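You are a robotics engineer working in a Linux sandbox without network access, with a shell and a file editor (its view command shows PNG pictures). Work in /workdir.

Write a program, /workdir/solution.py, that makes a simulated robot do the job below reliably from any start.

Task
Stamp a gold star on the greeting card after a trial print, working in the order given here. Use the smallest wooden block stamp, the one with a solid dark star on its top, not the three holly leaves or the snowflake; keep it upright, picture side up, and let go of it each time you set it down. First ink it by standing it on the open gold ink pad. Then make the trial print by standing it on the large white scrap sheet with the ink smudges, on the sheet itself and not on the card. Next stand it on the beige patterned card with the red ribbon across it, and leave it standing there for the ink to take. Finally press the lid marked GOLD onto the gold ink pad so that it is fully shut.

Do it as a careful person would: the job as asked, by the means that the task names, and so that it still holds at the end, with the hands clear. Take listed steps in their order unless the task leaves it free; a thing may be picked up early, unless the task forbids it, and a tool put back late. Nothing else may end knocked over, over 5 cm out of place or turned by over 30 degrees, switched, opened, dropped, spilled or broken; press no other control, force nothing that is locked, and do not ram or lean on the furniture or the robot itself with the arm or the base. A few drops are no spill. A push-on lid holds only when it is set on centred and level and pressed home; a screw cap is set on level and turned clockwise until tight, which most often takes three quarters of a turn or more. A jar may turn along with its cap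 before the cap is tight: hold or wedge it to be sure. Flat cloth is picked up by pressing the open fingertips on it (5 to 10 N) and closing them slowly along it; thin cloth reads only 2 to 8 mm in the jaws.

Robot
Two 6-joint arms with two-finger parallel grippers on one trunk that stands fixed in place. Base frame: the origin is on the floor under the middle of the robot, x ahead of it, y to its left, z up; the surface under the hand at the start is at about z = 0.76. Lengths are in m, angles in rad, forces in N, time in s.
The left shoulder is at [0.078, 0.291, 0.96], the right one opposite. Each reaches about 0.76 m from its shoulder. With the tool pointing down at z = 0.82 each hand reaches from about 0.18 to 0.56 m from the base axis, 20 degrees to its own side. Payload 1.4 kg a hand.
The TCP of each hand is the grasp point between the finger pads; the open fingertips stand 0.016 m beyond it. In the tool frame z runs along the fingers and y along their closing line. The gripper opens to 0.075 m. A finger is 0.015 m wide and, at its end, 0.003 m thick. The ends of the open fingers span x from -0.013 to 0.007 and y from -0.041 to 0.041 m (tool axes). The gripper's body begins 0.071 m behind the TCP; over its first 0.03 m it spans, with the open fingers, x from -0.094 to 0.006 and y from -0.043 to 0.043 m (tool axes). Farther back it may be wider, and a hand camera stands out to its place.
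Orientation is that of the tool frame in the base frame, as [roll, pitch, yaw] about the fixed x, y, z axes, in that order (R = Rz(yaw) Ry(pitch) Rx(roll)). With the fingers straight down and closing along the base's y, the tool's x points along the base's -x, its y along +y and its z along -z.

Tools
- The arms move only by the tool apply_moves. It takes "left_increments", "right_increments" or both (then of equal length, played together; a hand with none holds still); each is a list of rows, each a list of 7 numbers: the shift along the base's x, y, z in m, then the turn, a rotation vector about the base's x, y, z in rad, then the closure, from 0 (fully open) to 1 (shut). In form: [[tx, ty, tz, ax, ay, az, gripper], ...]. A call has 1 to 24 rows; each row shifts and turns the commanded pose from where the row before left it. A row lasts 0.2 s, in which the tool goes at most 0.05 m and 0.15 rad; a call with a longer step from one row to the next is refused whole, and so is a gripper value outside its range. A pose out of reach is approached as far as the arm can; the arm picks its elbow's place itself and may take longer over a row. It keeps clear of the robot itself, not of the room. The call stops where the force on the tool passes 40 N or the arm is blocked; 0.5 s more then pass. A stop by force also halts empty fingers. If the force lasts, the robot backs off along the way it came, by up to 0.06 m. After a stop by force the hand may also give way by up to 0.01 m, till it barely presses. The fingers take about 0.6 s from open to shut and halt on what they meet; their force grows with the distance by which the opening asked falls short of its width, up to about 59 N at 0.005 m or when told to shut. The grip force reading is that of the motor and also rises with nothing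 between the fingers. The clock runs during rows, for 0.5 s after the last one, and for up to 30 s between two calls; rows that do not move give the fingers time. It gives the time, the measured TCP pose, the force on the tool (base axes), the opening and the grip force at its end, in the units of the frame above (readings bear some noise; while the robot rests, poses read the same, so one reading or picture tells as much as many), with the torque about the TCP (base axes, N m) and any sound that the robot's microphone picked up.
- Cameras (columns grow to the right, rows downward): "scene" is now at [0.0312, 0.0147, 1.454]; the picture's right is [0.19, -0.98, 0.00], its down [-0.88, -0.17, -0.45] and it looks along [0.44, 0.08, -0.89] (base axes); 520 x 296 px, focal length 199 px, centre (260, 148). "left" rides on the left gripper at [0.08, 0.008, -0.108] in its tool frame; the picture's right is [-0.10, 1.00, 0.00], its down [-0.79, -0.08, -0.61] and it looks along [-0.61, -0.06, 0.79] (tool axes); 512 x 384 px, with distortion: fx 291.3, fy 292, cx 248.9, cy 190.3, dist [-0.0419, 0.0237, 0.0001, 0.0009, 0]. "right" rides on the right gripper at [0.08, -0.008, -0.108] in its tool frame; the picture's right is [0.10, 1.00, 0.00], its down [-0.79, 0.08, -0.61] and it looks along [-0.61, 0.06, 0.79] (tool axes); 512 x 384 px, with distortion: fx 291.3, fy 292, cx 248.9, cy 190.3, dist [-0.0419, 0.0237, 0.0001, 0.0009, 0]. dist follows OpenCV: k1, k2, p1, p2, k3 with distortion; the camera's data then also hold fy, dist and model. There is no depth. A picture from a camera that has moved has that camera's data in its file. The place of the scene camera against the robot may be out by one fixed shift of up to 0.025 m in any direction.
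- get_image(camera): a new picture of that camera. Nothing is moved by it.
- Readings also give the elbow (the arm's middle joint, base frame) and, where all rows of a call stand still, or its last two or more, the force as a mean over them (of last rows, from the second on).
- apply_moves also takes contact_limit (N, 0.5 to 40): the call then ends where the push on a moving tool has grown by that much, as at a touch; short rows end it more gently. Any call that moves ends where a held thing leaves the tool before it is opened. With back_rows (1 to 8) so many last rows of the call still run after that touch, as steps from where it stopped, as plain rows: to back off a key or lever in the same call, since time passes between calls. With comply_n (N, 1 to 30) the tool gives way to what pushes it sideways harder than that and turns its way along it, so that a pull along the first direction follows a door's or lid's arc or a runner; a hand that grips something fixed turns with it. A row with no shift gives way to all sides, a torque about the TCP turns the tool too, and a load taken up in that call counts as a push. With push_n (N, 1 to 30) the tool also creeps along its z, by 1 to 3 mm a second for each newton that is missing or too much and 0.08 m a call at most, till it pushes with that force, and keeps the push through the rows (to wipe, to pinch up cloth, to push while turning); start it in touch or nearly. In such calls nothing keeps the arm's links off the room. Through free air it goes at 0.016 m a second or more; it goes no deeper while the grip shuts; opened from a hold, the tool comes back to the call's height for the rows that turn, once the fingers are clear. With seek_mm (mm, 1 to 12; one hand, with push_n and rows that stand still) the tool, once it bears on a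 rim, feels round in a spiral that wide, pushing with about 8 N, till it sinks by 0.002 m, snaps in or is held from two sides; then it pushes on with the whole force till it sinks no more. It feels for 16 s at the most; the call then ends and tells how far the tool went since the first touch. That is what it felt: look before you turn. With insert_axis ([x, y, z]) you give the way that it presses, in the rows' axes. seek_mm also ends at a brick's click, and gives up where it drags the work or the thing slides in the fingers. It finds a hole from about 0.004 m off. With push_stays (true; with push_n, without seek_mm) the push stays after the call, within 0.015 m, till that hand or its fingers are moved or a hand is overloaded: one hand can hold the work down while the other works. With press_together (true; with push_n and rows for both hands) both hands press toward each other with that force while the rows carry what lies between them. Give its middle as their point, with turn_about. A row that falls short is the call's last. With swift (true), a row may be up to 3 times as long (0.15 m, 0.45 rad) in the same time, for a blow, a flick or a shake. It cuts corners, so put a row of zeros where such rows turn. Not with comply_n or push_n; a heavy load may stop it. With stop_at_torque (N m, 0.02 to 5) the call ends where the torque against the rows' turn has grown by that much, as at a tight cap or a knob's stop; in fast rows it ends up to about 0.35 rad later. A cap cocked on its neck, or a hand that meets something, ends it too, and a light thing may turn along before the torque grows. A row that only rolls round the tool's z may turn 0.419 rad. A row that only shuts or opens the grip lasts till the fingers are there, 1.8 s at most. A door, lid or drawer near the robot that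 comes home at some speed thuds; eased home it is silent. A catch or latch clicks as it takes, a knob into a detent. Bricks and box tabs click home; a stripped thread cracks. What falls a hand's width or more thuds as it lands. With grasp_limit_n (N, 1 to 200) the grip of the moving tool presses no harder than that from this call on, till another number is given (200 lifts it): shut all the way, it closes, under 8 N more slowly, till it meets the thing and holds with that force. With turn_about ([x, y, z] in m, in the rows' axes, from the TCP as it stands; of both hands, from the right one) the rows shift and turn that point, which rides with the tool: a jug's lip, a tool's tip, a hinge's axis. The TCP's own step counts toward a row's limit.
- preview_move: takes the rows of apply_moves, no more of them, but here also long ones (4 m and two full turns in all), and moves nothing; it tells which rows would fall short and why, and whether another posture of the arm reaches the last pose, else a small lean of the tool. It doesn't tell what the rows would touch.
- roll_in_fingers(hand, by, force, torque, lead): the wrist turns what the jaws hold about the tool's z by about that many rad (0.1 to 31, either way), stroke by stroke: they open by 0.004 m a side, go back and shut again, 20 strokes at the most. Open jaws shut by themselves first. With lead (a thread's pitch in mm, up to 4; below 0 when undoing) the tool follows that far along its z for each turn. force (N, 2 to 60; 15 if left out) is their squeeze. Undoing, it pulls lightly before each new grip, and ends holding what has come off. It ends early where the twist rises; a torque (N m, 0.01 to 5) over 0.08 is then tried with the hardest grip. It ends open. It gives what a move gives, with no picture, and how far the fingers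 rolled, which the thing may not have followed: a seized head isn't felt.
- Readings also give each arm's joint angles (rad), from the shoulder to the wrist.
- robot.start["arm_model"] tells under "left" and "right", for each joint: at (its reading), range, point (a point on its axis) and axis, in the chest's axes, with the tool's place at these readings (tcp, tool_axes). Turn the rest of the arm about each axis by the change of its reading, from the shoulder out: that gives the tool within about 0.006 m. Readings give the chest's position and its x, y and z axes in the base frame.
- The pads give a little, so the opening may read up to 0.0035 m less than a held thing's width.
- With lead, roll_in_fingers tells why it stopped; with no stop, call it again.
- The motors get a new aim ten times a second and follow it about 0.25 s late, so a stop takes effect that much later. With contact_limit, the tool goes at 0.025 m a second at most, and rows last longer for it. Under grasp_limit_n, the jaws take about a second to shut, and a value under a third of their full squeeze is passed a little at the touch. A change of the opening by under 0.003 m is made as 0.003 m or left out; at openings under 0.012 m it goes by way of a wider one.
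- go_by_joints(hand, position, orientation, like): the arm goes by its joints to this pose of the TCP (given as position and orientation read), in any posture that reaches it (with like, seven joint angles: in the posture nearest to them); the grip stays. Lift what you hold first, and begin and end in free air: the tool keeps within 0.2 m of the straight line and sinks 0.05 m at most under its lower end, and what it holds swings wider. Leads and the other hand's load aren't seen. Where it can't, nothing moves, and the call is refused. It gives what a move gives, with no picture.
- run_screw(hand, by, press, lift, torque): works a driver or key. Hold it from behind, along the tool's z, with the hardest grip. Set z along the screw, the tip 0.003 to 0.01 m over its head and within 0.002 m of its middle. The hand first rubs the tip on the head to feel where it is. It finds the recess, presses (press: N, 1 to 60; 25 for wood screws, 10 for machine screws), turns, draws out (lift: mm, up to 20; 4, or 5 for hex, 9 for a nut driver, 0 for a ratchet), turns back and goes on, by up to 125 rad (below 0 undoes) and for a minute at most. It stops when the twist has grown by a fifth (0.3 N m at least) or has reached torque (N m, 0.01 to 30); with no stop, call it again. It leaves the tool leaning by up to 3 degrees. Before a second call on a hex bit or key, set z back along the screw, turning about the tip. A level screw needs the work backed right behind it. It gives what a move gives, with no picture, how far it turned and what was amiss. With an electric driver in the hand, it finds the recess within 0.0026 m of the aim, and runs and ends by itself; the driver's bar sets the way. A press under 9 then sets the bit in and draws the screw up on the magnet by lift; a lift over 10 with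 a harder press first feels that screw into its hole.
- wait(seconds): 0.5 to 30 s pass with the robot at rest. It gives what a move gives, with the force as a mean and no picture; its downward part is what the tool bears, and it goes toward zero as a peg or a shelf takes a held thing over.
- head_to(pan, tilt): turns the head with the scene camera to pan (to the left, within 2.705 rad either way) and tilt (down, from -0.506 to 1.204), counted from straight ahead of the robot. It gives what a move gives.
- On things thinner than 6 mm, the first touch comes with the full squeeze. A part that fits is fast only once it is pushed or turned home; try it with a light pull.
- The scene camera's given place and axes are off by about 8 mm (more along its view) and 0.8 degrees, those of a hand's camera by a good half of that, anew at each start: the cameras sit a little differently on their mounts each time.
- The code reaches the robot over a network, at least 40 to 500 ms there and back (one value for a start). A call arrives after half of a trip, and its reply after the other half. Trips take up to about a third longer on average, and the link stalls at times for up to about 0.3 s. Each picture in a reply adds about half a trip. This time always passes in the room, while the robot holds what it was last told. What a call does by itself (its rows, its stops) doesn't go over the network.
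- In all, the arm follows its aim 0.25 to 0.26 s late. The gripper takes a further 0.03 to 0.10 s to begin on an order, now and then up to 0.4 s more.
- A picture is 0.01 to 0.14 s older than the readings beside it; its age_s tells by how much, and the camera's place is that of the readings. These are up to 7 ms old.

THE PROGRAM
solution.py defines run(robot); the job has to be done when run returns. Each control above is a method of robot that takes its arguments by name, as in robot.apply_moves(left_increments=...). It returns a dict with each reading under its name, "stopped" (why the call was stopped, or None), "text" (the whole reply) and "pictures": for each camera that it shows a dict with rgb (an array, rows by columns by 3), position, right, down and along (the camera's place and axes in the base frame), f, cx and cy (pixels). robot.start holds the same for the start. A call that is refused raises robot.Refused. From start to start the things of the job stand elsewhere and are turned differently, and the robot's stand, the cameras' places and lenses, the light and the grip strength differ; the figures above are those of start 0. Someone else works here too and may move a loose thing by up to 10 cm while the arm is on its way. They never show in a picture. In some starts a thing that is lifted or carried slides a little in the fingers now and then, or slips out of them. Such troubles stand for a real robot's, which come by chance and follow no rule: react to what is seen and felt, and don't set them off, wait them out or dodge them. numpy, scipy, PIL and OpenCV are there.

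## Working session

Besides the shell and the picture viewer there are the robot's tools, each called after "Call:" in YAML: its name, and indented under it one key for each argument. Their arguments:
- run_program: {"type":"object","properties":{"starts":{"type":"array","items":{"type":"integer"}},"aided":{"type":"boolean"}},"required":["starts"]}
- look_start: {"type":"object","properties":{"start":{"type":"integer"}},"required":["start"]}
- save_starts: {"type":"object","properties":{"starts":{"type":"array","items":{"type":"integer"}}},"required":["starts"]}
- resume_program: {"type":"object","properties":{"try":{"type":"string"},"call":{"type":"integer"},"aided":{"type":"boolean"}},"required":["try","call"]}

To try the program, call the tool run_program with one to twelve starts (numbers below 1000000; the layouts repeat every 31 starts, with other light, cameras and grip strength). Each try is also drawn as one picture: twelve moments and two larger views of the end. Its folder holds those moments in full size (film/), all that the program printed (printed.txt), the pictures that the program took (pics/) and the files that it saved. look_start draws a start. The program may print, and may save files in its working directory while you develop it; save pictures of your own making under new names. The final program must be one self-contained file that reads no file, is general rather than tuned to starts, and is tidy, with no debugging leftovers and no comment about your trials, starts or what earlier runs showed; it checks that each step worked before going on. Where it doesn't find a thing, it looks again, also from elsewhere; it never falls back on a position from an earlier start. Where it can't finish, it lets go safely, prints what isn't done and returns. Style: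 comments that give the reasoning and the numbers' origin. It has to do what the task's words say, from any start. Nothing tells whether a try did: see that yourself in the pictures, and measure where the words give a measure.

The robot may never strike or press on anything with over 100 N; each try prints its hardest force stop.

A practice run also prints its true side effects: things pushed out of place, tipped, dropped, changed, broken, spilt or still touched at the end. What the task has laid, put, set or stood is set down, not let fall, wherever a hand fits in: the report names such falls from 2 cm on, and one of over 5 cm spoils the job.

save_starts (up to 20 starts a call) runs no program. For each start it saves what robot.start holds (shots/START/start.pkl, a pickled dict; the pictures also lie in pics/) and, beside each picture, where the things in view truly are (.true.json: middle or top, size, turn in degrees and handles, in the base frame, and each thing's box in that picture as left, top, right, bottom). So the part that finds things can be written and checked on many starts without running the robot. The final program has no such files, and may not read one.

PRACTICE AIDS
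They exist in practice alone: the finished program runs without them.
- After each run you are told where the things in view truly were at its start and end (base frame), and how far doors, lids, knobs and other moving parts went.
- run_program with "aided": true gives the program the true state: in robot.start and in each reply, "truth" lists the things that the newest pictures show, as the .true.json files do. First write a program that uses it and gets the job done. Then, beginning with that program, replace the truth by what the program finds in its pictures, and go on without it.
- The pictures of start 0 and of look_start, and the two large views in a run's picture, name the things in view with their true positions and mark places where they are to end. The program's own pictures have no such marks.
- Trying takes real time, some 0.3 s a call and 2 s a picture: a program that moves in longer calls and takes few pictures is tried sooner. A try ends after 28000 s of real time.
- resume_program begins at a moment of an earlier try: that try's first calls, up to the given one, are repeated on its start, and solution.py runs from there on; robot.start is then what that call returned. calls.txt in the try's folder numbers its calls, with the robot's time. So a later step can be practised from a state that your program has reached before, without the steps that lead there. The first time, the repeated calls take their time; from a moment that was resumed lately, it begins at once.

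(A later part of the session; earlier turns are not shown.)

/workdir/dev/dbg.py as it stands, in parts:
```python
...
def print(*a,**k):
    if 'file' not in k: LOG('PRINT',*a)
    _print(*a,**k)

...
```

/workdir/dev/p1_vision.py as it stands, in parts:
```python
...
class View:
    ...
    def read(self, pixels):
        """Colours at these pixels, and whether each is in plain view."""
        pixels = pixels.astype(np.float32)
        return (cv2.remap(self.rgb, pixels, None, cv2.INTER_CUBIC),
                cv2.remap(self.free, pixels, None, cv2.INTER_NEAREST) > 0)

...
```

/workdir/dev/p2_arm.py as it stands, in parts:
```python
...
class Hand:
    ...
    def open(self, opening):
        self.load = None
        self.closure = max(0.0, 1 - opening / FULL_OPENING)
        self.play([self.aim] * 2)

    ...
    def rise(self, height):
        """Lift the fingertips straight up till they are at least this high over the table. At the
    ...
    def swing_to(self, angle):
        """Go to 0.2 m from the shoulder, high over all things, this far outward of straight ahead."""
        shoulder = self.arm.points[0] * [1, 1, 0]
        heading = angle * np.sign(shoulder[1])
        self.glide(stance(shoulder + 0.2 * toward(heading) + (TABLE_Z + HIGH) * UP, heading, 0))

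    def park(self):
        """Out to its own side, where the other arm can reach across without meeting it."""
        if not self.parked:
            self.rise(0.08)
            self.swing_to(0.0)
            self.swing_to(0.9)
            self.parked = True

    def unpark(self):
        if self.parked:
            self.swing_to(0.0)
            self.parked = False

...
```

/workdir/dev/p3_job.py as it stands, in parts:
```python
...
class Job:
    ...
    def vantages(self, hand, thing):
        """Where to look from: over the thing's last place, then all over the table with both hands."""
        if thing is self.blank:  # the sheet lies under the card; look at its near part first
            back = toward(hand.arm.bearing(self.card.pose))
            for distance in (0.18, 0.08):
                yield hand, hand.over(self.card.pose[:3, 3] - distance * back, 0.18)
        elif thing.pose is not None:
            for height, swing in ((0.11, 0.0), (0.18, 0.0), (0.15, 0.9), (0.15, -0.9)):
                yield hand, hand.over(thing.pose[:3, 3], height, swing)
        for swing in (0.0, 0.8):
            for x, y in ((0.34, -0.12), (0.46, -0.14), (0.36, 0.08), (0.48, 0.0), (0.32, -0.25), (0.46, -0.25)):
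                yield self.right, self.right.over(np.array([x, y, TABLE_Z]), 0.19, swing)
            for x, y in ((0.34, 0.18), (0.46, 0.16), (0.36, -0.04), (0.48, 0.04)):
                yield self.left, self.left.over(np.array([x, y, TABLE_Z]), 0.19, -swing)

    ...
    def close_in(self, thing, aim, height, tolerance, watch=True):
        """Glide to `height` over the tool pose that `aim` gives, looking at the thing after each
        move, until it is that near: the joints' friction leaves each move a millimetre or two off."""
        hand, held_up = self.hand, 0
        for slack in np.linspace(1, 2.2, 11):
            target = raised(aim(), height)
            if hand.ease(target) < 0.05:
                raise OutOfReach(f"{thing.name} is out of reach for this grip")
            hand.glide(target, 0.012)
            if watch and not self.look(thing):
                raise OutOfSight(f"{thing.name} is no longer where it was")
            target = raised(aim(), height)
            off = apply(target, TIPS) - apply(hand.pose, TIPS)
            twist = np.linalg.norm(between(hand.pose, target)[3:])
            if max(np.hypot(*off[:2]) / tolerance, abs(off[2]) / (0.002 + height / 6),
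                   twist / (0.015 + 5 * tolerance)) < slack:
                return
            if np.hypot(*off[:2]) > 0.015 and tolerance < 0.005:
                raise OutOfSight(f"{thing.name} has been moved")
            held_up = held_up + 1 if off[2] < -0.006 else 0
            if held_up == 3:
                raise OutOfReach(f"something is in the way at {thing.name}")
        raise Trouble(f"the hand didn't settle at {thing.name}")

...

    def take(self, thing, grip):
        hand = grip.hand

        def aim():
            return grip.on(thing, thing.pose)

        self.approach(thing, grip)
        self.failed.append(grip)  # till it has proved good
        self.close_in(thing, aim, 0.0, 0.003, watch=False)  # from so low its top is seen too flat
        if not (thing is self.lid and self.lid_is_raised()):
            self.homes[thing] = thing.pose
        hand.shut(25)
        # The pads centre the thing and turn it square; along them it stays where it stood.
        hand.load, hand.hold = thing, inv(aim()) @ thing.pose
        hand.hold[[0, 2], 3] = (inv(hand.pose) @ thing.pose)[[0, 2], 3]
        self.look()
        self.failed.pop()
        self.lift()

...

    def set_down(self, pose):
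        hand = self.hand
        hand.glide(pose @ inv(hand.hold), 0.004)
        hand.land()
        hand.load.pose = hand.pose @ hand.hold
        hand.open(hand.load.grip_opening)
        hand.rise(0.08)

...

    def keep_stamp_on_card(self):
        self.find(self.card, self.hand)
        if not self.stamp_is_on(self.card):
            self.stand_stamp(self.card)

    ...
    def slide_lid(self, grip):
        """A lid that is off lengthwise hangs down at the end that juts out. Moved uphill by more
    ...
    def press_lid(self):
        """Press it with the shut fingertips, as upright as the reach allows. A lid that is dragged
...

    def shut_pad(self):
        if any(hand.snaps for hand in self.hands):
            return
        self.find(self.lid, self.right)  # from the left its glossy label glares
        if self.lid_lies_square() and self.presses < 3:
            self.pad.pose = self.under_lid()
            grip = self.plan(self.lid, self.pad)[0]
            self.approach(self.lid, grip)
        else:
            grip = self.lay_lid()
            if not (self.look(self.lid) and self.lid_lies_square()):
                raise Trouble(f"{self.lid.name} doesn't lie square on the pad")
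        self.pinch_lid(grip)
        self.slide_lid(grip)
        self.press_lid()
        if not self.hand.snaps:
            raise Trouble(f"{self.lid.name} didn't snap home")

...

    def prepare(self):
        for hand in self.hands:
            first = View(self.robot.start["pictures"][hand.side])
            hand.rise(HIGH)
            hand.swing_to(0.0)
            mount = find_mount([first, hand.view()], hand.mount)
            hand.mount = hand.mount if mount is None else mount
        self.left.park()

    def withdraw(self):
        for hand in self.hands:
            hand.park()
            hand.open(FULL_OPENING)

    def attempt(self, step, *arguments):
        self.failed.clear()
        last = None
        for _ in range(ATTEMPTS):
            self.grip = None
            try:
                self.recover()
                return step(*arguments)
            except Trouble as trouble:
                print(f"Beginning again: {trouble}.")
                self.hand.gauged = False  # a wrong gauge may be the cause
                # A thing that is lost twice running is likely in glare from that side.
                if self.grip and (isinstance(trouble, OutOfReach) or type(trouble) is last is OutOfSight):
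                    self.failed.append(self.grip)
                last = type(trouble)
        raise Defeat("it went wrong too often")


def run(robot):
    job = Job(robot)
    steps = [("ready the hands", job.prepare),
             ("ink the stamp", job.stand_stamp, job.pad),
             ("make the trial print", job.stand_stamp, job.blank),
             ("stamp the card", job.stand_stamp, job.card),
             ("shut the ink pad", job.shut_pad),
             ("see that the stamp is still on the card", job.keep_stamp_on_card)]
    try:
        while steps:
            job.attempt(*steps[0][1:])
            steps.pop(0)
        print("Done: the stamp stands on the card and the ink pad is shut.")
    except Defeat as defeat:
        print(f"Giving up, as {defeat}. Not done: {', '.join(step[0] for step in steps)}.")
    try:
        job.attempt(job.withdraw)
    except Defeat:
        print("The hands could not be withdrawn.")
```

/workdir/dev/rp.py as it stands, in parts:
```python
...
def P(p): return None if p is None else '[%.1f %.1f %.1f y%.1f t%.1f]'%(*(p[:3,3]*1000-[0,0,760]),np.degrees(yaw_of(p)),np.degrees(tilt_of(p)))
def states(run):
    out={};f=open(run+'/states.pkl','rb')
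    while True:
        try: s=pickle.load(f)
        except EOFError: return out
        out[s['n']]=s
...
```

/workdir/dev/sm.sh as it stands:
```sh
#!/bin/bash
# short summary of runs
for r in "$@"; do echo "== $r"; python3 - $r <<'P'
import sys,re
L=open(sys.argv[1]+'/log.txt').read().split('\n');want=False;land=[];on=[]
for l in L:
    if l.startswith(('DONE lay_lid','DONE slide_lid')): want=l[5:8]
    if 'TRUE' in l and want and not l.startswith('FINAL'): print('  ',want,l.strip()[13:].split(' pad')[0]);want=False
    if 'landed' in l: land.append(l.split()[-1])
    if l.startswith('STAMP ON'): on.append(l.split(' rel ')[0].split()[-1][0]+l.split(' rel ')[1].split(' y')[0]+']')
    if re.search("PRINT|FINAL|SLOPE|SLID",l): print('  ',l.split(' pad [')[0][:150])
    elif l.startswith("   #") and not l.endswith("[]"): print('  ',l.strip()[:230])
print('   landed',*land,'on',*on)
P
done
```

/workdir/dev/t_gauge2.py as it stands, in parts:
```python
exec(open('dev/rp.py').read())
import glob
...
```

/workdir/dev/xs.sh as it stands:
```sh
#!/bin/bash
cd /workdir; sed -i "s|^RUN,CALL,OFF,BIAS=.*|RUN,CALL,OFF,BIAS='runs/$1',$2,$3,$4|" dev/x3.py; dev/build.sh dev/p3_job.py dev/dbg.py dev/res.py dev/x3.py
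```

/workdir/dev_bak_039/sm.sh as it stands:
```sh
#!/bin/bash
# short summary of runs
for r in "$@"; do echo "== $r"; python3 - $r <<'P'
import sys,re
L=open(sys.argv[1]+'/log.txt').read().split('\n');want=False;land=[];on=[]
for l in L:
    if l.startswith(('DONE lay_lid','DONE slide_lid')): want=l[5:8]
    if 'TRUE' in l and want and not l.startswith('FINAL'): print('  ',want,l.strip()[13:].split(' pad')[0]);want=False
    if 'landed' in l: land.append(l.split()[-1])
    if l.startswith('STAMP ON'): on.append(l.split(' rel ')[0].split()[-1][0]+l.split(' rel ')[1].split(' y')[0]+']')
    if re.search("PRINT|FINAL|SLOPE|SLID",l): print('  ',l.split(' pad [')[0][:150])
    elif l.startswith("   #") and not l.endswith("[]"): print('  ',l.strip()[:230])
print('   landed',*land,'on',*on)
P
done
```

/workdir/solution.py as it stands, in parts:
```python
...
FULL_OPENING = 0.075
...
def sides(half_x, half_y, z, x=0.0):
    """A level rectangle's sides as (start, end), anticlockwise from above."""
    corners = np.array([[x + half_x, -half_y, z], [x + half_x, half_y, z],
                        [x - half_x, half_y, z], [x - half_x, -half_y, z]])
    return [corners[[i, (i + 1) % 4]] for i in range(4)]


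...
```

Call:
run_program:
  starts: [105,106,107,108,109,110]
  aided: true

```text
start 105: the program ran to its end; ended at 403 s after 232 calls; force stops 0; side effects: none; picture: runs/042_start105/film.png
truly, at the start (base frame, m): star stamp middle [0.39, -0.199, 0.772], turned 179.0 degrees; gold ink pad middle [0.511, -0.184, 0.768], turned -105.0 degrees; scrap card sheet middle [0.404, 0.096, 0.76], turned 88.0 degrees; acetate card front middle [0.405, 0.131, 0.761], turned 43.0 degrees; gold ink pad lid middle [0.37, -0.12, 0.766], turned 90.0 degrees; red ink pad lid middle [0.335, -0.37, 0.773], turned 92.0 degrees; red ink pad middle [0.335, -0.37, 0.768], turned 92.0 degrees; stamping platform lid middle [0.57, -0.34, 0.78], turned to -0.2 degrees (shut 0.0, open 115.0); brown ink pad lid middle [0.35, -0.465, 0.773], turned 178.0 degrees; brown ink pad middle [0.35, -0.465, 0.768], turned 178.0 degrees; greeting cling stamp middle [0.575, -0.34, 0.775], turned 90.0 degrees; stamping platform middle [0.57, -0.34, 0.772], turned 90.0 degrees; snowflake stamp middle [0.615, -0.2, 0.772], turned 102.0 degrees; square stamp block middle [0.61, -0.115, 0.766], turned 81.0 degrees; navy eraser block middle [0.357, 0.32, 0.77], turned 76.0 degrees; white foam tape roll middle [0.386, 0.331, 0.782], turned 77.0 degrees
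truly, at the end (base frame, m): star stamp middle [0.405, 0.132, 0.773], turned 153.0 degrees; gold ink pad middle [0.509, -0.185, 0.768], turned -103.0 degrees; scrap card sheet middle [0.404, 0.097, 0.76], turned 88.0 degrees; acetate card front middle [0.405, 0.132, 0.761], turned 43.0 degrees; brown ink pad lid middle [0.35, -0.465, 0.773], turned 178.0 degrees; red ink pad lid middle [0.335, -0.37, 0.773], turned 92.0 degrees; brown ink pad middle [0.35, -0.465, 0.768], turned 178.0 degrees; red ink pad middle [0.335, -0.37, 0.768], turned 92.0 degrees; seal press lever middle [0.398, 0.555, 0.83], turned to 24.0 degrees (shut 24.0, open 0.0); white foam tape roll middle [0.386, 0.331, 0.782], turned 77.0 degrees; seal press middle [0.402, 0.555, 0.777], turned 90.0 degrees; tag punch lever middle [0.402, 0.675, 0.835], turned to 24.0 degrees (shut 24.0, open 0.0); embossing machine crank middle [0.525, -0.506, 0.906], turned to 0.0 degrees (shut 0.0, open 360.0); clear plastic tray middle [0.43, 0.337, 0.775], turned 76.0 degrees; black foam stamping mat middle [0.445, 0.335, 0.77], turned 77.0 degrees; tag punch middle [0.402, 0.675, 0.777], turned 90.0 degrees
truly, parts that move: stamping platform lid turns from 0 (shut) to 115 (open) degrees: -0.2 at the start, -0.2 to -0.2 on the way, -0.2 at the end; embossing machine crank turns from 0 (shut) to 360 (open) degrees: 0 at the start, 0 to 0 on the way, 0 at the end; seal press lever turns from 24 (shut) to 0 (open) degrees: 24 at the start, 24 to 24 on the way, 24 at the end; tag punch lever turns from 24 (shut) to 0 (open) degrees: 24 at the start, 24 to 24 on the way, 24 at the end
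Beginning again: the star stamp is no longer where it was.
Beginning again: the gold ink pad keeps out of sight.
Done: the stamp stands on the card and the ink pad is shut.

start 106: the program ran to its end; ended at 443 s after 211 calls; force stops 0; side effects: none; picture: runs/042_start106/film.png
truly, at the start (base frame, m): star stamp middle [0.472, -0.213, 0.772], turned 59.0 degrees; gold ink pad middle [0.468, -0.102, 0.768], turned 103.0 degrees; scrap card sheet middle [0.404, 0.096, 0.76], turned 88.0 degrees; acetate card front middle [0.405, 0.131, 0.761], turned 43.0 degrees; brown ink pad lid middle [0.35, -0.465, 0.773], turned 178.0 degrees; brown ink pad middle [0.35, -0.465, 0.768], turned 178.0 degrees; red ink pad lid middle [0.335, -0.37, 0.773], turned 92.0 degrees; red ink pad middle [0.335, -0.37, 0.768], turned 92.0 degrees; embossing machine crank middle [0.525, -0.506, 0.906], turned to 0.0 degrees (shut 0.0, open 360.0); gold ink pad lid middle [0.37, -0.12, 0.766], turned 90.0 degrees; navy eraser block middle [0.357, 0.32, 0.77], turned 76.0 degrees; white foam tape roll middle [0.386, 0.331, 0.782], turned 77.0 degrees; gold border sticker middle [0.547, 0.134, 0.761], turned 108.0 degrees; embossing machine roller middle [0.525, -0.645, 0.824], turned to 0.0 degrees (shut 0.0, open 360.0); clear plastic tray middle [0.43, 0.337, 0.775], turned 76.0 degrees; grey sanding block middle [0.469, 0.32, 0.78], turned 78.0 degrees
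truly, at the end (base frame, m): star stamp middle [0.404, 0.134, 0.773], turned -27.0 degrees; gold ink pad middle [0.465, -0.103, 0.768], turned 103.0 degrees; scrap card sheet middle [0.405, 0.097, 0.76], turned 88.0 degrees; acetate card front middle [0.405, 0.132, 0.761], turned 43.0 degrees; brown ink pad lid middle [0.35, -0.465, 0.773], turned 178.0 degrees; red ink pad lid middle [0.335, -0.37, 0.773], turned 92.0 degrees; brown ink pad middle [0.35, -0.465, 0.768], turned 178.0 degrees; red ink pad middle [0.335, -0.37, 0.768], turned 92.0 degrees; seal press lever middle [0.398, 0.555, 0.83], turned to 24.0 degrees (shut 24.0, open 0.0); white foam tape roll middle [0.386, 0.331, 0.782], turned 77.0 degrees; seal press middle [0.402, 0.555, 0.777], turned 90.0 degrees; tag punch lever middle [0.402, 0.675, 0.835], turned to 24.0 degrees (shut 24.0, open 0.0); clear plastic tray middle [0.43, 0.337, 0.775], turned 76.0 degrees; embossing machine crank middle [0.525, -0.506, 0.906], turned to 0.0 degrees (shut 0.0, open 360.0); black foam stamping mat middle [0.445, 0.335, 0.77], turned 77.0 degrees; tag punch middle [0.402, 0.675, 0.777], turned 90.0 degrees
truly, parts that move: embossing machine crank turns from 0 (shut) to 360 (open) degrees: 0 at the start, 0 to 0 on the way, 0 at the end; embossing machine roller turns from 0 (shut) to 360 (open) degrees: 0 at the start, 0 to 0 on the way, 0 at the end; stamping platform lid turns from 0 (shut) to 115 (open) degrees: -0.2 at the start, -0.2 to -0.2 on the way, -0.2 at the end; seal press lever turns from 24 (shut) to 0 (open) degrees: 24 at the start, 24 to 24 on the way, 24 at the end; tag punch lever turns from 24 (shut) to 0 (open) degrees: 24 at the start, 24 to 24 on the way, 24 at the end
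Beginning again: the star stamp isn't in the fingers.
Beginning again: the right arm fell short: out of reach.
Done: the stamp stands on the card and the ink pad is shut.

start 107: the program ran to its end; ended at 371 s after 191 calls; force stops 0; side effects: none; picture: runs/042_start107/film.png
truly, at the start (base frame, m): star stamp middle [0.445, -0.156, 0.772], turned -109.0 degrees; gold ink pad middle [0.493, -0.053, 0.768], turned -14.0 degrees; scrap card sheet middle [0.404, 0.146, 0.76], turned 88.0 degrees; acetate card front middle [0.405, 0.181, 0.761], turned 43.0 degrees; brown ink pad lid middle [0.35, -0.415, 0.773], turned 178.0 degrees; brown ink pad middle [0.35, -0.415, 0.768], turned 178.0 degrees; red ink pad lid middle [0.335, -0.32, 0.773], turned 92.0 degrees; red ink pad middle [0.335, -0.32, 0.768], turned 92.0 degrees; embossing machine crank middle [0.525, -0.456, 0.906], turned to 0.0 degrees (shut 0.0, open 360.0); gold ink pad lid middle [0.37, -0.07, 0.766], turned 90.0 degrees; navy eraser block middle [0.357, 0.37, 0.77], turned 76.0 degrees; gold border sticker middle [0.547, 0.184, 0.761], turned 108.0 degrees; white foam tape roll middle [0.386, 0.381, 0.782], turned 77.0 degrees; embossing machine roller middle [0.525, -0.595, 0.824], turned to 0.0 degrees (shut 0.0, open 360.0); gem sticker sheet middle [0.565, 0.188, 0.76], turned 108.0 degrees; embossing machine middle [0.525, -0.595, 0.849], turned 90.0 degrees
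truly, at the end (base frame, m): star stamp middle [0.404, 0.181, 0.773], turned -24.0 degrees; gold ink pad middle [0.48, -0.083, 0.768], turned -12.0 degrees; scrap card sheet middle [0.406, 0.146, 0.76], turned 89.0 degrees; acetate card front middle [0.406, 0.181, 0.761], turned 44.0 degrees; brown ink pad lid middle [0.35, -0.415, 0.773], turned 178.0 degrees; brown ink pad middle [0.35, -0.415, 0.768], turned 178.0 degrees; navy eraser block middle [0.357, 0.37, 0.77], turned 76.0 degrees; red ink pad lid middle [0.335, -0.32, 0.773], turned 92.0 degrees; white foam tape roll middle [0.386, 0.381, 0.782], turned 77.0 degrees; red ink pad middle [0.335, -0.32, 0.768], turned 92.0 degrees; seal press lever middle [0.398, 0.605, 0.83], turned to 24.0 degrees (shut 24.0, open 0.0); clear plastic tray middle [0.43, 0.387, 0.775], turned 76.0 degrees; seal press middle [0.402, 0.605, 0.777], turned 90.0 degrees; black foam stamping mat middle [0.445, 0.385, 0.77], turned 77.0 degrees; embossing machine crank middle [0.525, -0.456, 0.906], turned to 0.0 degrees (shut 0.0, open 360.0); grey sanding block middle [0.469, 0.37, 0.78], turned 78.0 degrees
truly, parts that move: embossing machine crank turns from 0 (shut) to 360 (open) degrees: 0 at the start, 0 to 0 on the way, 0 at the end; embossing machine roller turns from 0 (shut) to 360 (open) degrees: 0 at the start, 0 to 0 on the way, 0 at the end; seal press lever turns from 24 (shut) to 0 (open) degrees: 24 at the start, 24 to 24 on the way, 24 at the end; stamping platform lid turns from 0 (shut) to 115 (open) degrees: -0.2 at the start, -0.2 to -0.2 on the way, -0.2 at the end; tag punch lever turns from 24 (shut) to 0 (open) degrees: 24 at the start, 24 to 24 on the way, 24 at the end
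Beginning again: the right arm fell short: out of reach.
Done: the stamp stands on the card and the ink pad is shut.

start 108: the program ran to its end; ended at 446 s after 228 calls; force stops 0; side effects: none; picture: runs/042_start108/film.png
truly, at the start (base frame, m): star stamp middle [0.577, -0.158, 0.772], turned -114.0 degrees; gold ink pad middle [0.557, -0.079, 0.768], turned -3.0 degrees; scrap card sheet middle [0.454, 0.146, 0.76], turned 88.0 degrees; acetate card front middle [0.455, 0.181, 0.761], turned 43.0 degrees; gold ink pad lid middle [0.42, -0.07, 0.766], turned 90.0 degrees; red ink pad lid middle [0.385, -0.32, 0.773], turned 92.0 degrees; red ink pad middle [0.385, -0.32, 0.768], turned 92.0 degrees; navy eraser block middle [0.407, 0.37, 0.77], turned 76.0 degrees; white foam tape roll middle [0.436, 0.381, 0.782], turned 77.0 degrees; gold border sticker middle [0.597, 0.184, 0.761], turned 108.0 degrees; brown ink pad lid middle [0.4, -0.415, 0.773], turned 178.0 degrees; brown ink pad middle [0.4, -0.415, 0.768], turned 178.0 degrees; gem sticker sheet middle [0.615, 0.188, 0.76], turned 108.0 degrees; clear plastic tray middle [0.48, 0.387, 0.775], turned 76.0 degrees; grey sanding block middle [0.519, 0.37, 0.78], turned 78.0 degrees; pearl sticker sheet middle [0.601, 0.257, 0.76], turned 80.0 degrees
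truly, at the end (base frame, m): star stamp middle [0.458, 0.182, 0.773], turned -107.0 degrees; gold ink pad middle [0.549, -0.082, 0.768], turned -2.0 degrees; scrap card sheet middle [0.456, 0.148, 0.76], turned 88.0 degrees; acetate card front middle [0.457, 0.183, 0.761], turned 43.0 degrees; brown ink pad lid middle [0.4, -0.415, 0.773], turned 178.0 degrees; brown ink pad middle [0.4, -0.415, 0.768], turned 178.0 degrees; navy eraser block middle [0.407, 0.37, 0.77], turned 76.0 degrees; red ink pad lid middle [0.385, -0.32, 0.773], turned 92.0 degrees; white foam tape roll middle [0.436, 0.381, 0.782], turned 77.0 degrees; red ink pad middle [0.385, -0.32, 0.768], turned 92.0 degrees; seal press lever middle [0.448, 0.605, 0.83], turned to 24.0 degrees (shut 24.0, open 0.0); clear plastic tray middle [0.48, 0.387, 0.775], turned 76.0 degrees; seal press middle [0.452, 0.605, 0.777], turned 90.0 degrees; black foam stamping mat middle [0.495, 0.385, 0.77], turned 77.0 degrees; grey sanding block middle [0.519, 0.37, 0.78], turned 78.0 degrees; embossing machine crank middle [0.575, -0.456, 0.906], turned to 0.0 degrees (shut 0.0, open 360.0)
truly, parts that move: embossing machine crank turns from 0 (shut) to 360 (open) degrees: 0 at the start, 0 to 0 on the way, 0 at the end; stamping platform lid turns from 0 (shut) to 115 (open) degrees: -0.2 at the start, -0.2 to -0.2 on the way, -0.2 at the end; seal press lever turns from 24 (shut) to 0 (open) degrees: 24 at the start, 24 to 24 on the way, 24 at the end; tag punch lever turns from 24 (shut) to 0 (open) degrees: 24 at the start, 24 to 24 on the way, 24 at the end
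Beginning again: the star stamp isn't in the fingers.
Done: the stamp stands on the card and the ink pad is shut.

start 109: the program ran to its end; ended at 350 s after 196 calls; force stops 0; side effects: none; picture: runs/042_start109/film.png
truly, at the start (base frame, m): star stamp middle [0.357, -0.229, 0.772], turned -87.0 degrees; gold ink pad middle [0.425, -0.112, 0.768], turned 116.0 degrees; scrap card sheet middle [0.354, 0.096, 0.76], turned 88.0 degrees; acetate card front middle [0.355, 0.131, 0.761], turned 43.0 degrees; gold ink pad lid middle [0.32, -0.12, 0.766], turned 90.0 degrees; red ink pad lid middle [0.285, -0.37, 0.773], turned 92.0 degrees; red ink pad middle [0.285, -0.37, 0.768], turned 92.0 degrees; stamping platform lid middle [0.52, -0.34, 0.78], turned to -0.2 degrees (shut 0.0, open 115.0); greeting cling stamp middle [0.525, -0.34, 0.775], turned 90.0 degrees; brown ink pad lid middle [0.3, -0.465, 0.773], turned 178.0 degrees; stamping platform middle [0.52, -0.34, 0.772], turned 90.0 degrees; brown ink pad middle [0.3, -0.465, 0.768], turned 178.0 degrees; snowflake stamp middle [0.565, -0.2, 0.772], turned 102.0 degrees; embossing machine crank middle [0.475, -0.506, 0.906], turned to 0.0 degrees (shut 0.0, open 360.0); gold border sticker middle [0.497, 0.134, 0.761], turned 108.0 degrees; navy eraser block middle [0.307, 0.32, 0.77], turned 76.0 degrees
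truly, at the end (base frame, m): star stamp middle [0.354, 0.131, 0.773], turned -30.0 degrees; gold ink pad middle [0.48, -0.195, 0.768], turned 117.0 degrees; scrap card sheet middle [0.354, 0.097, 0.76], turned 88.0 degrees; acetate card front middle [0.355, 0.132, 0.761], turned 43.0 degrees; brown ink pad lid middle [0.3, -0.465, 0.773], turned 178.0 degrees; seal press lever middle [0.348, 0.555, 0.83], turned to 24.0 degrees (shut 24.0, open 0.0); brown ink pad middle [0.3, -0.465, 0.768], turned 178.0 degrees; red ink pad lid middle [0.285, -0.37, 0.773], turned 92.0 degrees; red ink pad middle [0.285, -0.37, 0.768], turned 92.0 degrees; white foam tape roll middle [0.336, 0.331, 0.782], turned 77.0 degrees; seal press middle [0.352, 0.555, 0.777], turned 90.0 degrees; embossing machine crank middle [0.475, -0.506, 0.906], turned to 0.0 degrees (shut 0.0, open 360.0); clear plastic tray middle [0.38, 0.337, 0.775], turned 76.0 degrees; tag punch lever middle [0.352, 0.675, 0.835], turned to 24.0 degrees (shut 24.0, open 0.0); black foam stamping mat middle [0.395, 0.335, 0.77], turned 77.0 degrees; grey sanding block middle [0.419, 0.32, 0.78], turned 78.0 degrees
truly, parts that move: stamping platform lid turns from 0 (shut) to 115 (open) degrees: -0.2 at the start, -0.2 to -0.2 on the way, -0.2 at the end; embossing machine crank turns from 0 (shut) to 360 (open) degrees: 0 at the start, 0 to 0 on the way, 0 at the end; seal press lever turns from 24 (shut) to 0 (open) degrees: 24 at the start, 24 to 24 on the way, 24 at the end; tag punch lever turns from 24 (shut) to 0 (open) degrees: 24 at the start, 24 to 24 on the way, 24 at the end
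Beginning again: the star stamp is no longer where it was.
Done: the stamp stands on the card and the ink pad is shut.

start 110: the program ran to its end; ended at 472 s after 238 calls; force stops 0; side effects: none; picture: runs/042_start110/film.png
truly, at the start (base frame, m): star stamp middle [0.392, -0.167, 0.772], turned 113.0 degrees; gold ink pad middle [0.493, -0.109, 0.768], turned 71.0 degrees; scrap card sheet middle [0.404, 0.146, 0.76], turned 88.0 degrees; acetate card front middle [0.405, 0.181, 0.761], turned 43.0 degrees; gold ink pad lid middle [0.37, -0.07, 0.766], turned 90.0 degrees; red ink pad lid middle [0.335, -0.32, 0.773], turned 92.0 degrees; red ink pad middle [0.335, -0.32, 0.768], turned 92.0 degrees; navy eraser block middle [0.357, 0.37, 0.77], turned 76.0 degrees; white foam tape roll middle [0.386, 0.381, 0.782], turned 77.0 degrees; gold border sticker middle [0.547, 0.184, 0.761], turned 108.0 degrees; gem sticker sheet middle [0.565, 0.188, 0.76], turned 108.0 degrees; snowflake stamp middle [0.615, -0.15, 0.772], turned 102.0 degrees; square stamp block middle [0.61, -0.065, 0.766], turned 81.0 degrees; grey sanding block middle [0.469, 0.37, 0.78], turned 78.0 degrees; brown ink pad lid middle [0.35, -0.415, 0.773], turned 178.0 degrees; pearl sticker sheet middle [0.551, 0.257, 0.76], turned 80.0 degrees
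truly, at the end (base frame, m): star stamp middle [0.407, 0.179, 0.773], turned -110.0 degrees; gold ink pad middle [0.482, -0.114, 0.768], turned 70.0 degrees; scrap card sheet middle [0.404, 0.147, 0.76], turned 88.0 degrees; acetate card front middle [0.405, 0.182, 0.761], turned 43.0 degrees; brown ink pad lid middle [0.35, -0.415, 0.773], turned 178.0 degrees; brown ink pad middle [0.35, -0.415, 0.768], turned 178.0 degrees; red ink pad lid middle [0.335, -0.32, 0.773], turned 92.0 degrees; white foam tape roll middle [0.386, 0.381, 0.782], turned 77.0 degrees; red ink pad middle [0.335, -0.32, 0.768], turned 92.0 degrees; seal press lever middle [0.398, 0.605, 0.83], turned to 24.0 degrees (shut 24.0, open 0.0); seal press middle [0.402, 0.605, 0.777], turned 90.0 degrees; clear plastic tray middle [0.43, 0.387, 0.775], turned 76.0 degrees; black foam stamping mat middle [0.445, 0.385, 0.77], turned 77.0 degrees; embossing machine crank middle [0.525, -0.456, 0.906], turned to 0.0 degrees (shut 0.0, open 360.0); grey sanding block middle [0.469, 0.37, 0.78], turned 78.0 degrees; tag punch lever middle [0.402, 0.725, 0.835], turned to 24.0 degrees (shut 24.0, open 0.0)
truly, parts that move: seal press lever turns from 24 (shut) to 0 (open) degrees: 24 at the start, 24 to 24 on the way, 24 at the end; stamping platform lid turns from 0 (shut) to 115 (open) degrees: -0.2 at the start, -0.2 to -0.2 on the way, -0.2 at the end; tag punch lever turns from 24 (shut) to 0 (open) degrees: 24 at the start, 24 to 24 on the way, 24 at the end; embossing machine crank turns from 0 (shut) to 360 (open) degrees: 0 at the start, 0 to 0 on the way, 0 at the end
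Beginning again: the gold ink pad is out of reach for this grip.
Done: the stamp stands on the card and the ink pad is shut.
```

```bash
cd /workdir; dev/sm.sh runs/042_* | grep -v 'PRINT Done\|sli \[\|SLOPE' | sed -e "s/np.str_//g" | cut -c1-200
```

```text
== runs/042_start105
   PRINT FAULTS {'Pad': ('thing'), 'Blank': ('thing'), 'Card': ('thing'), 'Lid': ('place')}
   PRINT FAULT moved the star stamp [-61.  -58.1   0. ]
   PRINT FAULT moved the star stamp [-23.5  52.5   0. ]
   PRINT FAULT moved the star stamp [ 9.5 77.3  0. ]
   PRINT Beginning again: the star stamp is no longer where it was.
   PRINT FAULT moved the gold ink
   PRINT Beginning again: the gold ink pad keeps out of sight.
   lay [0. 0.] dyaw 1 tilt 0 z [0.769, 0.781]
   #219 t=380.8 {} [ 516.5 -182.   794.7] [6.1, 0.9, 12.1] 0.0 ['heard: snap']
   FINAL TRUE lid-pad [0. 0.] dyaw 0 tilt 0 z [0.767, 0.779]
   landed 18.4 3.2 2.3 0.6 on T[1.1 -1.2 16.2] T[-0.2 -1.6 0.4] T[-0.3 0.4 1.2] T[-0.7 0.2 1.5]
== runs/042_start106
   PRINT FAULTS {'Pad': ('drop'), 'Blank': ('thing'), 'Card': ('place'), 'Lid': ('place')}
   PRINT FAULT drop [475.5 -191.7 25.7 y57.5 t1.3]
   PRINT Beginning again: the star stamp isn't in the fingers.
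   PRINT FAULT moved the star stamp [67. 26.  0.]
   #75 t=159.2 {} [517.7 -79.8 868.4] [-4.5, -1.2, 0.4] 0.0484 ["right hand out of reach, approached as far as the arm can: row 4 (row 4: the arm can't take that pose from this posture; short by 0.013
   PRINT Beginning again: the right arm fell short: out of reach.
   PRINT FAULT moved the card [-21.2 -70.3   0. ]
   PRINT FAULT moved the gold ink
   lay [ 1.  -0.2] dyaw 0 tilt 0 z [0.769, 0.781]
   #198 t=418.0 {} [473.  -96.3 794.6] [2.8, 0.7, 12.7] 0.0 ['heard: snap']
   FINAL TRUE lid-pad [0. 0.] dyaw 0 tilt 0 z [0.767, 0.779]
   landed 16.9 2.0 0.9 on T[0.7 -0.8 15.5] T[-0.2 0.1 0.2] T[0.5 2.2 1.1] T[1.5 1.8 1.1]
== runs/042_start107
   PRINT FAULTS {'Pad': ('thing'), 'Blank': ('thing'), 'Card': ('place'), 'Lid': ('thing')}
   PRINT FAULT moved the star stamp [28.  62.4  0. ]
   PRINT FAULT moved the star stamp [36.4 86.9  0. ]
   #55 t=108.8 {} [495.9 -33.  876.7] [-0.9, -0.6, 1.4] 0.0483 ["right hand out of reach, approached as far as the arm can: row 3 (row 3: the arm can't take that pose from this posture; short by 0.017
   PRINT Beginning again: the right arm fell short: out of reach.
   PRINT FAULT moved the card [-66.6 -34.2   0. ]
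   PRINT FAULT moved the GOLD lid [ 44.5 -28.8   0. ]
   lay [1.  0.1] dyaw 0 tilt 0 z [0.769, 0.781]
   #178 t=346.4 {} [481.3 -76.1 793.6] [0.6, 1.9, 15.6] 0.0 ['heard: snap']
   FINAL TRUE lid-pad [0. 0.] dyaw 0 tilt 0 z [0.767, 0.779]
   landed 15.9 4.0 1.8 on T[-0.8 -0.1 15.7] T[3.9 -4.3 3.2] T[-1.1 1.7 1.2] T[0.4 1.4 1.0]
== runs/042_start108
   PRINT FAULTS {'Pad': ('drop'), 'Blank': ('place'), 'Card': ('place'), 'Lid': ('thing')}
   PRINT FAULT drop [578.7 -135.1 21.8 y-116.6 t0.3]
   PRINT Beginning again: the star stamp isn't in the fingers.
   PRINT FAULT moved a free place on the scrap sheet [ 15.8 -48.2   0. ]
   PRINT FAULT moved the card [-34.9  93.2   0. ]
   PRINT FAULT moved the GOLD lid [61.5 17.8  0. ]
   lay [1.8 2.2] dyaw 0 tilt 4 z [0.767, 0.787]
   SLID
   #215 t=419.3 {} [544.4 -66.6 800.5] [3.6, 3.2, 11.0] 0.0 ['heard: snap']
   FINAL TRUE lid-pad [0. 0.] dyaw 0 tilt 0 z [0.767, 0.779]
   landed 17.2 5.3 5.7 on T[-1.0 -1.0 16.5] T[3.8 7.4 0.6] T[0.1 -1.4 1.2] T[1.4 -1.8 1.1]
== runs/042_start109
   PRINT FAULTS {'Pad': ('thing'), 'Blank': ('place'), 'Card': ('place'), 'Lid': ('thing')}
   PRINT FAULT moved the star stamp [62.6 51.1  0. ]
   PRINT Beginning again: the star stamp is no longer where it was.
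   PRINT FAULT moved a free place on the scrap sheet [-67.9 -29.1   0. ]
   PRINT FAULT moved the card [55.2 63.5  0. ]
   PRINT FAULT moved the GOLD lid [72.5 26.1  0. ]
   lay [0.5 0.9] dyaw 0 tilt 0 z [0.769, 0.781]
   #183 t=328.1 {} [ 487.9 -190.8  794.1] [1.4, 1.2, 16.0] 0.0 ['heard: snap']
   FINAL TRUE lid-pad [0. 0.] dyaw 0 tilt 0 z [0.767, 0.779]
   landed 16.5 4.2 2.1 on T[-0.3 0.3 15.6] T[-1.2 -1.0 -0.1] T[-1.1 0.5 1.1] T[-1.1 0.8 1.0]
== runs/042_start110
   PRINT FAULTS {'Pad': ('place'), 'Blank': ('thing'), 'Card': ('place'), 'Lid': ('place')}
   PRINT FAULT moved the gold ink
   PRINT Beginning again: the gold ink pad is out of reach for this grip.
   PRINT FAULT moved the star stamp [-65.4 -44.1   0. ]
   PRINT FAULT moved the card [88.  29.9  0. ]
   PRINT FAULT moved the gold ink
   lay [2.1 2.9] dyaw -1 tilt 4 z [0.767, 0.787]
   #204 t=392.3 {} [ 485.4 -112.5  781.5] [-1.2, -0.3, -0.7] 0.075 ['heard: snap']
   SLID
   FINAL TRUE lid-pad [-0.9  0.4] dyaw 1 tilt 0 z [0.769, 0.781]
   landed 10.2 15.5 3.4 2.5 on T[-0.5 2.0 15.7] T[1.4 2.2 0.4] T[-0.3 -2.4 1.2] T[0.6 -2.8 1.1]
```

```bash
cd /workdir; python3 - <<'E'
exec(open('dev/rp.py').read())
for run in ('runs/042_start107','runs/042_start109'):
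    S=states(run);last=None
    for n,s in S.items():
        t=s['truth'].get('gold ink pad')
        if t and (last is None or np.linalg.norm(np.subtract(t['centre'],last))>0.0025):
            print(run[-3:],n,t['centre'],t['yaw'],'load',s['load'],'tool',P(s['read']));last=t['centre']
E
grep -A14 'FAULT moved the star stamp \[28' runs/042_start107/log.txt | sed -e 's/ sag \[[^]]*\] d[-0-9.]*//' | cut -c1-200
```

```text
107 10 [0.493, -0.053, 0.768] -14.0 load None tool [341.0 -118.6 205.4 y23.5 t179.7]
107 20 [0.479, -0.079, 0.768] -12.0 load None tool [446.3 -158.0 72.7 y-27.9 t163.0]
107 168 [0.482, -0.08, 0.768] -12.0 load None tool [469.8 -75.5 70.5 y-14.0 t162.1]
107 185 [0.48, -0.083, 0.768] -12.0 load None tool [365.6 125.9 124.7 y49.9 t160.2]
109 8 [0.425, -0.112, 0.768] 116.0 load None tool [341.2 -117.8 205.3 y12.8 t179.5]
109 32 [0.459, -0.16, 0.768] 117.0 load None tool [420.6 -178.6 74.3 y25.2 t177.5]
109 35 [0.482, -0.192, 0.768] 117.0 load None tool [427.3 -111.2 125.4 y31.9 t177.9]
109 190 [0.48, -0.195, 0.768] 117.0 load None tool [351.7 123.2 124.3 y57.2 t162.0]
PRINT FAULT moved the star stamp [28.  62.4  0. ]
 #18 r tips [474.6 -93.9  62.6] h1 OK Stamp [450.3 -157.0 0.2 y-104.4 t0.0] q[0.98, 0.57] 
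 #20 r tips [ 448.7 -158.    58.7] h-14 OK Stamp [446.1 -155.9 -0.0 y-104.4 t0.0] q[0.98, 0.57] 
  closed in 0.050 off [-2.6  2.   1.9]
 #22 r tips [ 444.8 -156.5   29.2] h-14 OK Stamp [445.6 -155.0 0.0 y-104.3 t0.0] q[0.95, 0.5] 
  closed in 0.022 off [0.8 1.5 3.5]
  closed in 0.000 off [-0.3  0.3 -1.2]
   #24 t=54.0 {'grasp_limit_n': 25} [ 442.6 -154.1  784.6] [-0.1, -0.2, 1.7] 0.0314 []
 #25 r tips [ 445.6 -155.6   10.6] h-14 OK  load [445.4 -155.6 0.4 y-104.1 t0.0] hold [ 5.2 -0.  25.7] q[0.91, 0.56]
 #28 r tips [492.1 -49.7  48.8] h30 OK Pad [482.8 -77.9 0.0 y171.8 t0.0] q[1.0, 0.72, 0.58, 0.63, 0.91, 1.0, 0.85] load [492.0 -49.8 39.4 y-59.3 t0.5] hold [ 5.2 -0.  25.6] q[0.82, 0.56]
 #30 r tips [483.2 -77.   46.9] h31 OK Pad [481.5 -77.5 0.0 y171.7 t0.0] q[1.0, 0.72, 0.6, 0.63, 0.92, 1.0, 0.86] load [483.1 -77.2 36.8 y-59.0 t0.6] hold [ 5.3 -0.  25.8] q[0.82, 0.55]
  closed in 0.023 off [-1.6 -0.4  1.3]
 #32 r tips [481.  -78.6  38.5] h30 OK Pad [481.1 -77.2 0.0 y171.7 t0.0] q[1.0, 0.69, 0.61, 0.63, 0.91, 1.0, 0.86] load [480.8 -78.8 28.3 y-59.4 t0.7] hold [ 5.3 -0.  25.8] q[0.83, 0.55]
  closed in 0.014 off [0.1 1.5 1.3]
  landed foot z 15.9
```

```bash
cd /workdir; python3 - <<'E'
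p='dev/p3_job.py';s=open(p).read()
s=s.replace('''        self.slide_lid(grip)
        self.press_lid()''','''        if not self.hand.snaps:  # once it has caught, sliding would only drag the pad
            self.slide_lid(grip)
        self.press_lid()''')
old=s[s.index('        """Glide to `height` over the tool pose'):s.index('        hand, held_up = self.hand, 0')]
new='''        """Glide to `height` over the tool pose that `aim` gives until it is that near: the joints'
        friction leaves each move a millimetre or two off. With `watch`, the thing is looked at
        after each move. The tolerance widens from move to move, so that it comes to an end."""
'''
s=s.replace(old,new)
open(p,'w').write(s)
E
cat > dev/final.sh <<'E'
#!/bin/bash
cd /workdir; cat dev/p1_vision.py dev/p2_arm.py dev/p3_job.py | grep -v 'self\.quality\|find_mount\.met' > solution.py; python3 -c "import ast;ast.parse(open('solution.py').read())"
E
chmod +x dev/final.sh; dev/final.sh; awk 'length>115{print FILENAME":"FNR": "length}' solution.py; wc solution.py; python3 -m pyflakes solution.py 2>&1 | head; python3 - <<'E'
import re
s=open('/workdir/solution.py').read()
names=set(re.findall(r'def (\w+)',s))|set(re.findall(r'^\s*([A-Za-z_]\w*)\s*=',s,re.M))|set(re.findall(r'self\.(\w+)',s))
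print([n for n in names if len(re.findall(r'\b'+n+r'\b',s))<2])
E
head -c 900 runs/042_start110/calls.txt; grep -n -i snap runs/042_start110/calls.txt | cut -c1-300; ls runs/042_start110
```

```text
solution.py:834: 116
solution.py:865: 116
solution.py:1091: 116
solution.py:1108: 119
solution.py:1274: 118
 1431  8693 69189 solution.py
python3.13: No module named pyflakes
['run']
1 1.3 s apply_moves
2 3.9 s apply_moves
3 4.1 s get_image
4 7.7 s apply_moves
5 8.0 s get_image
6 10.0 s apply_moves
7 13.7 s apply_moves
8 16.6 s apply_moves
9 16.9 s get_image
10 32.1 s get_image
11 35.1 s apply_moves
12 35.3 s get_image
13 37.6 s get_image
14 42.6 s apply_moves
15 42.8 s get_image
16 44.9 s get_image
17 47.1 s apply_moves
18 47.4 s get_image
19 49.6 s get_image
20 54.4 s apply_moves
21 55.7 s apply_moves
22 56.9 s apply_moves
23 57.1 s get_image
24 60.4 s apply_moves
25 60.6 s get_image
26 63.5 s apply_moves
27 63.8 s get_image
28 65.8 s apply_moves
29 66.0 s get_image
30 67.8 s apply_moves
31 69.9 s apply_moves
32 70.2 s get_image
33 72.2 s apply_moves
34 73.4 s apply_moves
35 76.4 s apply_moves
36 77.9 s apply_moves
37 78.9 s apply_moves
38 80.2 s apply_moves
39 82.4 s apply_moves
40 85.5 s apply_moves
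41 85.7 s get_image
42 87.8 s get_image
43 91.4 s apply_moves
44calls.txt
film
film.png
log.txt
pics
printed.txt
solution.py
start.pkl
states.pkl
```

View /workdir/runs/042_start110/film.png

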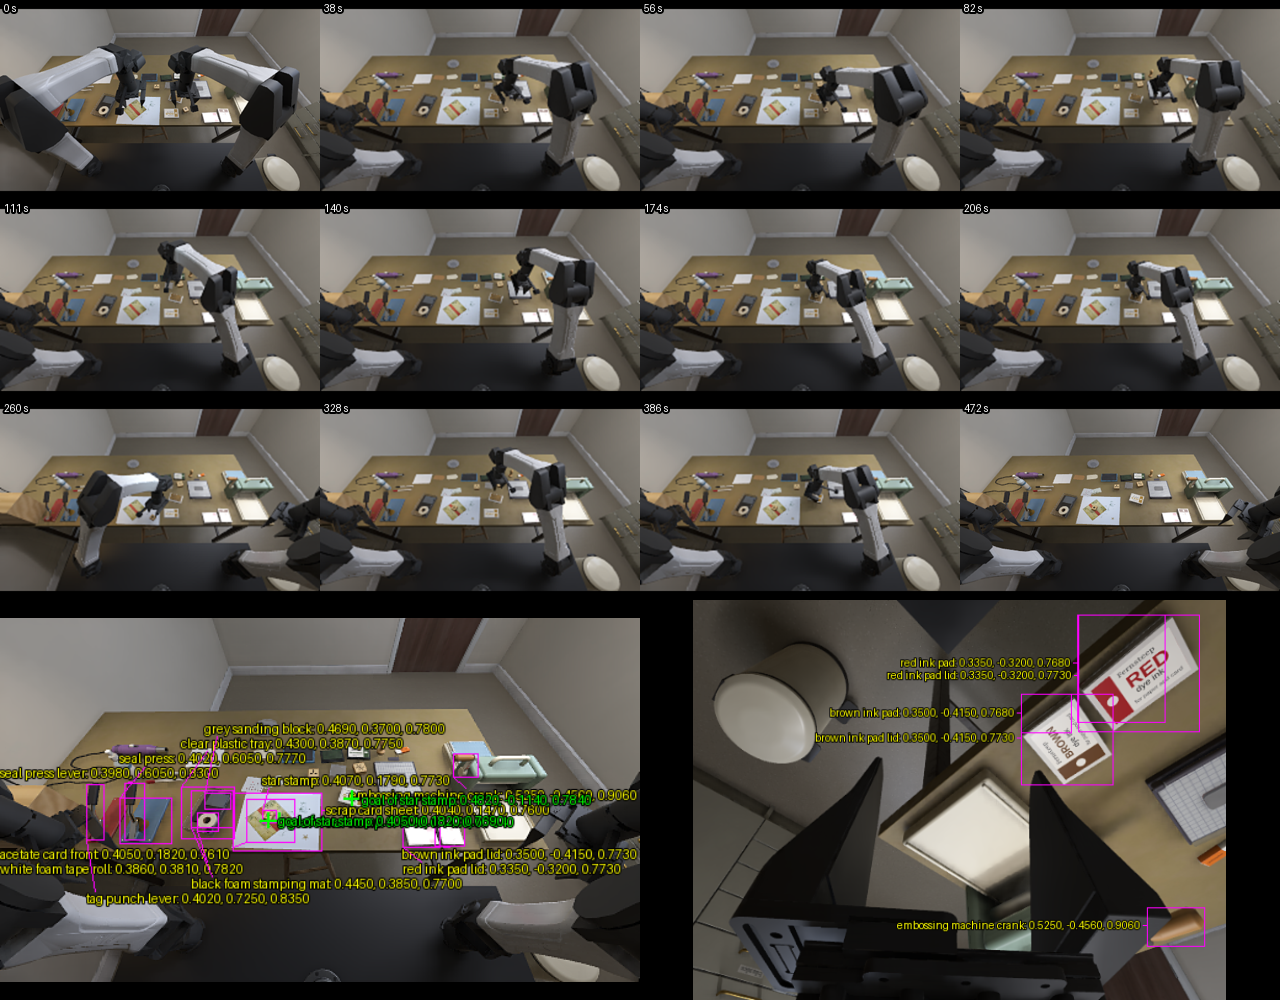

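```bash
cd /workdir; ls runs/042_start110/film; python3 -c "
from PIL import Image;import glob
for f in sorted(glob.glob('runs/042_start110/film/*'))[-3:]: print(f,Image.open(f).size)"; ls runs/042_start110/pics | tail -8
```

```text
00_0s.png
01_38s.png
02_56s.png
03_82s.png
04_111s.png
05_140s.png
06_174s.png
07_206s.png
08_260s.png
09_328s.png
10_386s.png
11_472s.png
runs/042_start110/film/09_328s.png (640, 400)
runs/042_start110/film/10_386s.png (640, 400)
runs/042_start110/film/11_472s.png (640, 400)
266_right.json
266_right.png
271_right.json
271_right.png
272_right.json
272_right.png
273_right.json
273_right.png
```

```bash
cd /workdir; python3 - <<'E'
p='dev/p2_arm.py';s=open(p).read()
old=s[s.index('    def park(self):'):s.index('    def unpark(self):')]
new='''    def retire(self):
        """Up and back in front of its shoulder."""
        self.rise(0.08)
        self.swing_to(0.0)

    def park(self):
        """Out to its own side, where the other arm can reach across without meeting it."""
        if not self.parked:
            self.retire()
            self.swing_to(0.9)
            self.parked = True

'''
s=s.replace(old,new);open(p,'w').write(s)
p='dev/p3_job.py';s=open(p).read()
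old=s[s.index('    def withdraw(self):'):s.index('    def attempt(self')]
new='''    def withdraw(self):
        self.hand.retire()
        self.hand.open(FULL_OPENING)

'''
s=s.replace(old,new)
s=s.replace('''        """Where to look from: over the thing's last place, then all over the table with both hands."""''',
'''        """Where to look from: over the thing's last place, then with both hands over all of the
        table that they reach, in steps of about half a picture and from two sides."""''')
s=s.replace('''    def attempt(self, step, *arguments):
''','''    def attempt(self, step, *arguments):
        """Do a step; after any trouble, empty the hand and begin it anew."""
''')
s=s.replace('''    def prepare(self):
''','''    def prepare(self):
        """Raise both hands and find how their cameras sit."""
''')
s=s.replace('''    def shut_pad(self):
''','''    def shut_pad(self):
        """Lay the lid on, ease it into the lip and press; the snap tells that it has caught."""
''')
s=s.replace('''    def take(self, thing, grip):
''','''    def take(self, thing, grip):
        """Grip the thing, see that it is in the fingers and lift it."""
''')
s=s.replace('''    def set_down(self, pose):
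''','''    def set_down(self, pose):
        """Stand the load in this pose, let go only when it bears, and get the fingers clear."""
''')
s=s.replace('''    def keep_stamp_on_card(self):
''','''    def keep_stamp_on_card(self):
        """Someone may have moved the stamp or the card in the meantime."""
''')
s=s.replace('print("The hands could not be withdrawn.")','print("The hand could not be withdrawn.")')
open(p,'w').write(s)
E
dev/final.sh; sed -n '/^    # -* the whole/,$p' solution.py; grep -n -i 'quality\|debug\|LOG(\|truth\|open(' solution.py | head -20; cp solution.py dev/final_v1.py
```

```text
    # ------------------------------------------------------------ the whole

    def prepare(self):
        """Raise both hands and find how their cameras sit."""
        for hand in self.hands:
            first = View(self.robot.start["pictures"][hand.side])
            hand.rise(HIGH)
            hand.swing_to(0.0)
            mount = find_mount([first, hand.view()], hand.mount)
            hand.mount = hand.mount if mount is None else mount
        self.left.park()

    def withdraw(self):
        self.hand.retire()
        self.hand.open(FULL_OPENING)

    def attempt(self, step, *arguments):
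        """Do a step; after any trouble, empty the hand and begin it anew."""
        self.failed.clear()
        last = None
        for _ in range(ATTEMPTS):
            self.grip = None
            try:
                self.recover()
                return step(*arguments)
            except Trouble as trouble:
                print(f"Beginning again: {trouble}.")
                self.hand.gauged = False  # a wrong gauge may be the cause
                # A thing that is lost twice running is likely in glare from that side.
                if self.grip and (isinstance(trouble, OutOfReach) or type(trouble) is last is OutOfSight):
                    self.failed.append(self.grip)
                last = type(trouble)
        raise Defeat("it went wrong too often")


def run(robot):
    job = Job(robot)
    steps = [("ready the hands", job.prepare),
             ("ink the stamp", job.stand_stamp, job.pad),
             ("make the trial print", job.stand_stamp, job.blank),
             ("stamp the card", job.stand_stamp, job.card),
             ("shut the ink pad", job.shut_pad),
             ("see that the stamp is still on the card", job.keep_stamp_on_card)]
    try:
        while steps:
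            job.attempt(*steps[0][1:])
            steps.pop(0)
        print("Done: the stamp stands on the card and the ink pad is shut.")
    except Defeat as defeat:
        print(f"Giving up, as {defeat}. Not done: {', '.join(step[0] for step in steps)}.")
    try:
        job.attempt(job.withdraw)
    except Defeat:
        print("The hand could not be withdrawn.")
394:            return np.log((rgb @ RED + 5).clip(1) / (rgb @ BLUE + 5).clip(1))
458:        steps = np.diff(np.log(np.maximum(rgb, 1) + 10), axis=1)
767:    def open(self, opening):
1157:        grip.hand.open(thing.grip_opening)
1191:        hand.open(hand.load.grip_opening)
1250:            hand.open(max(hand.opening + 0.008, 0.02))
1306:        hand.open(FULL_OPENING)
1326:        hand.open(FULL_OPENING)
1340:            hand.open(FULL_OPENING)
1402:        self.hand.open(FULL_OPENING)
```

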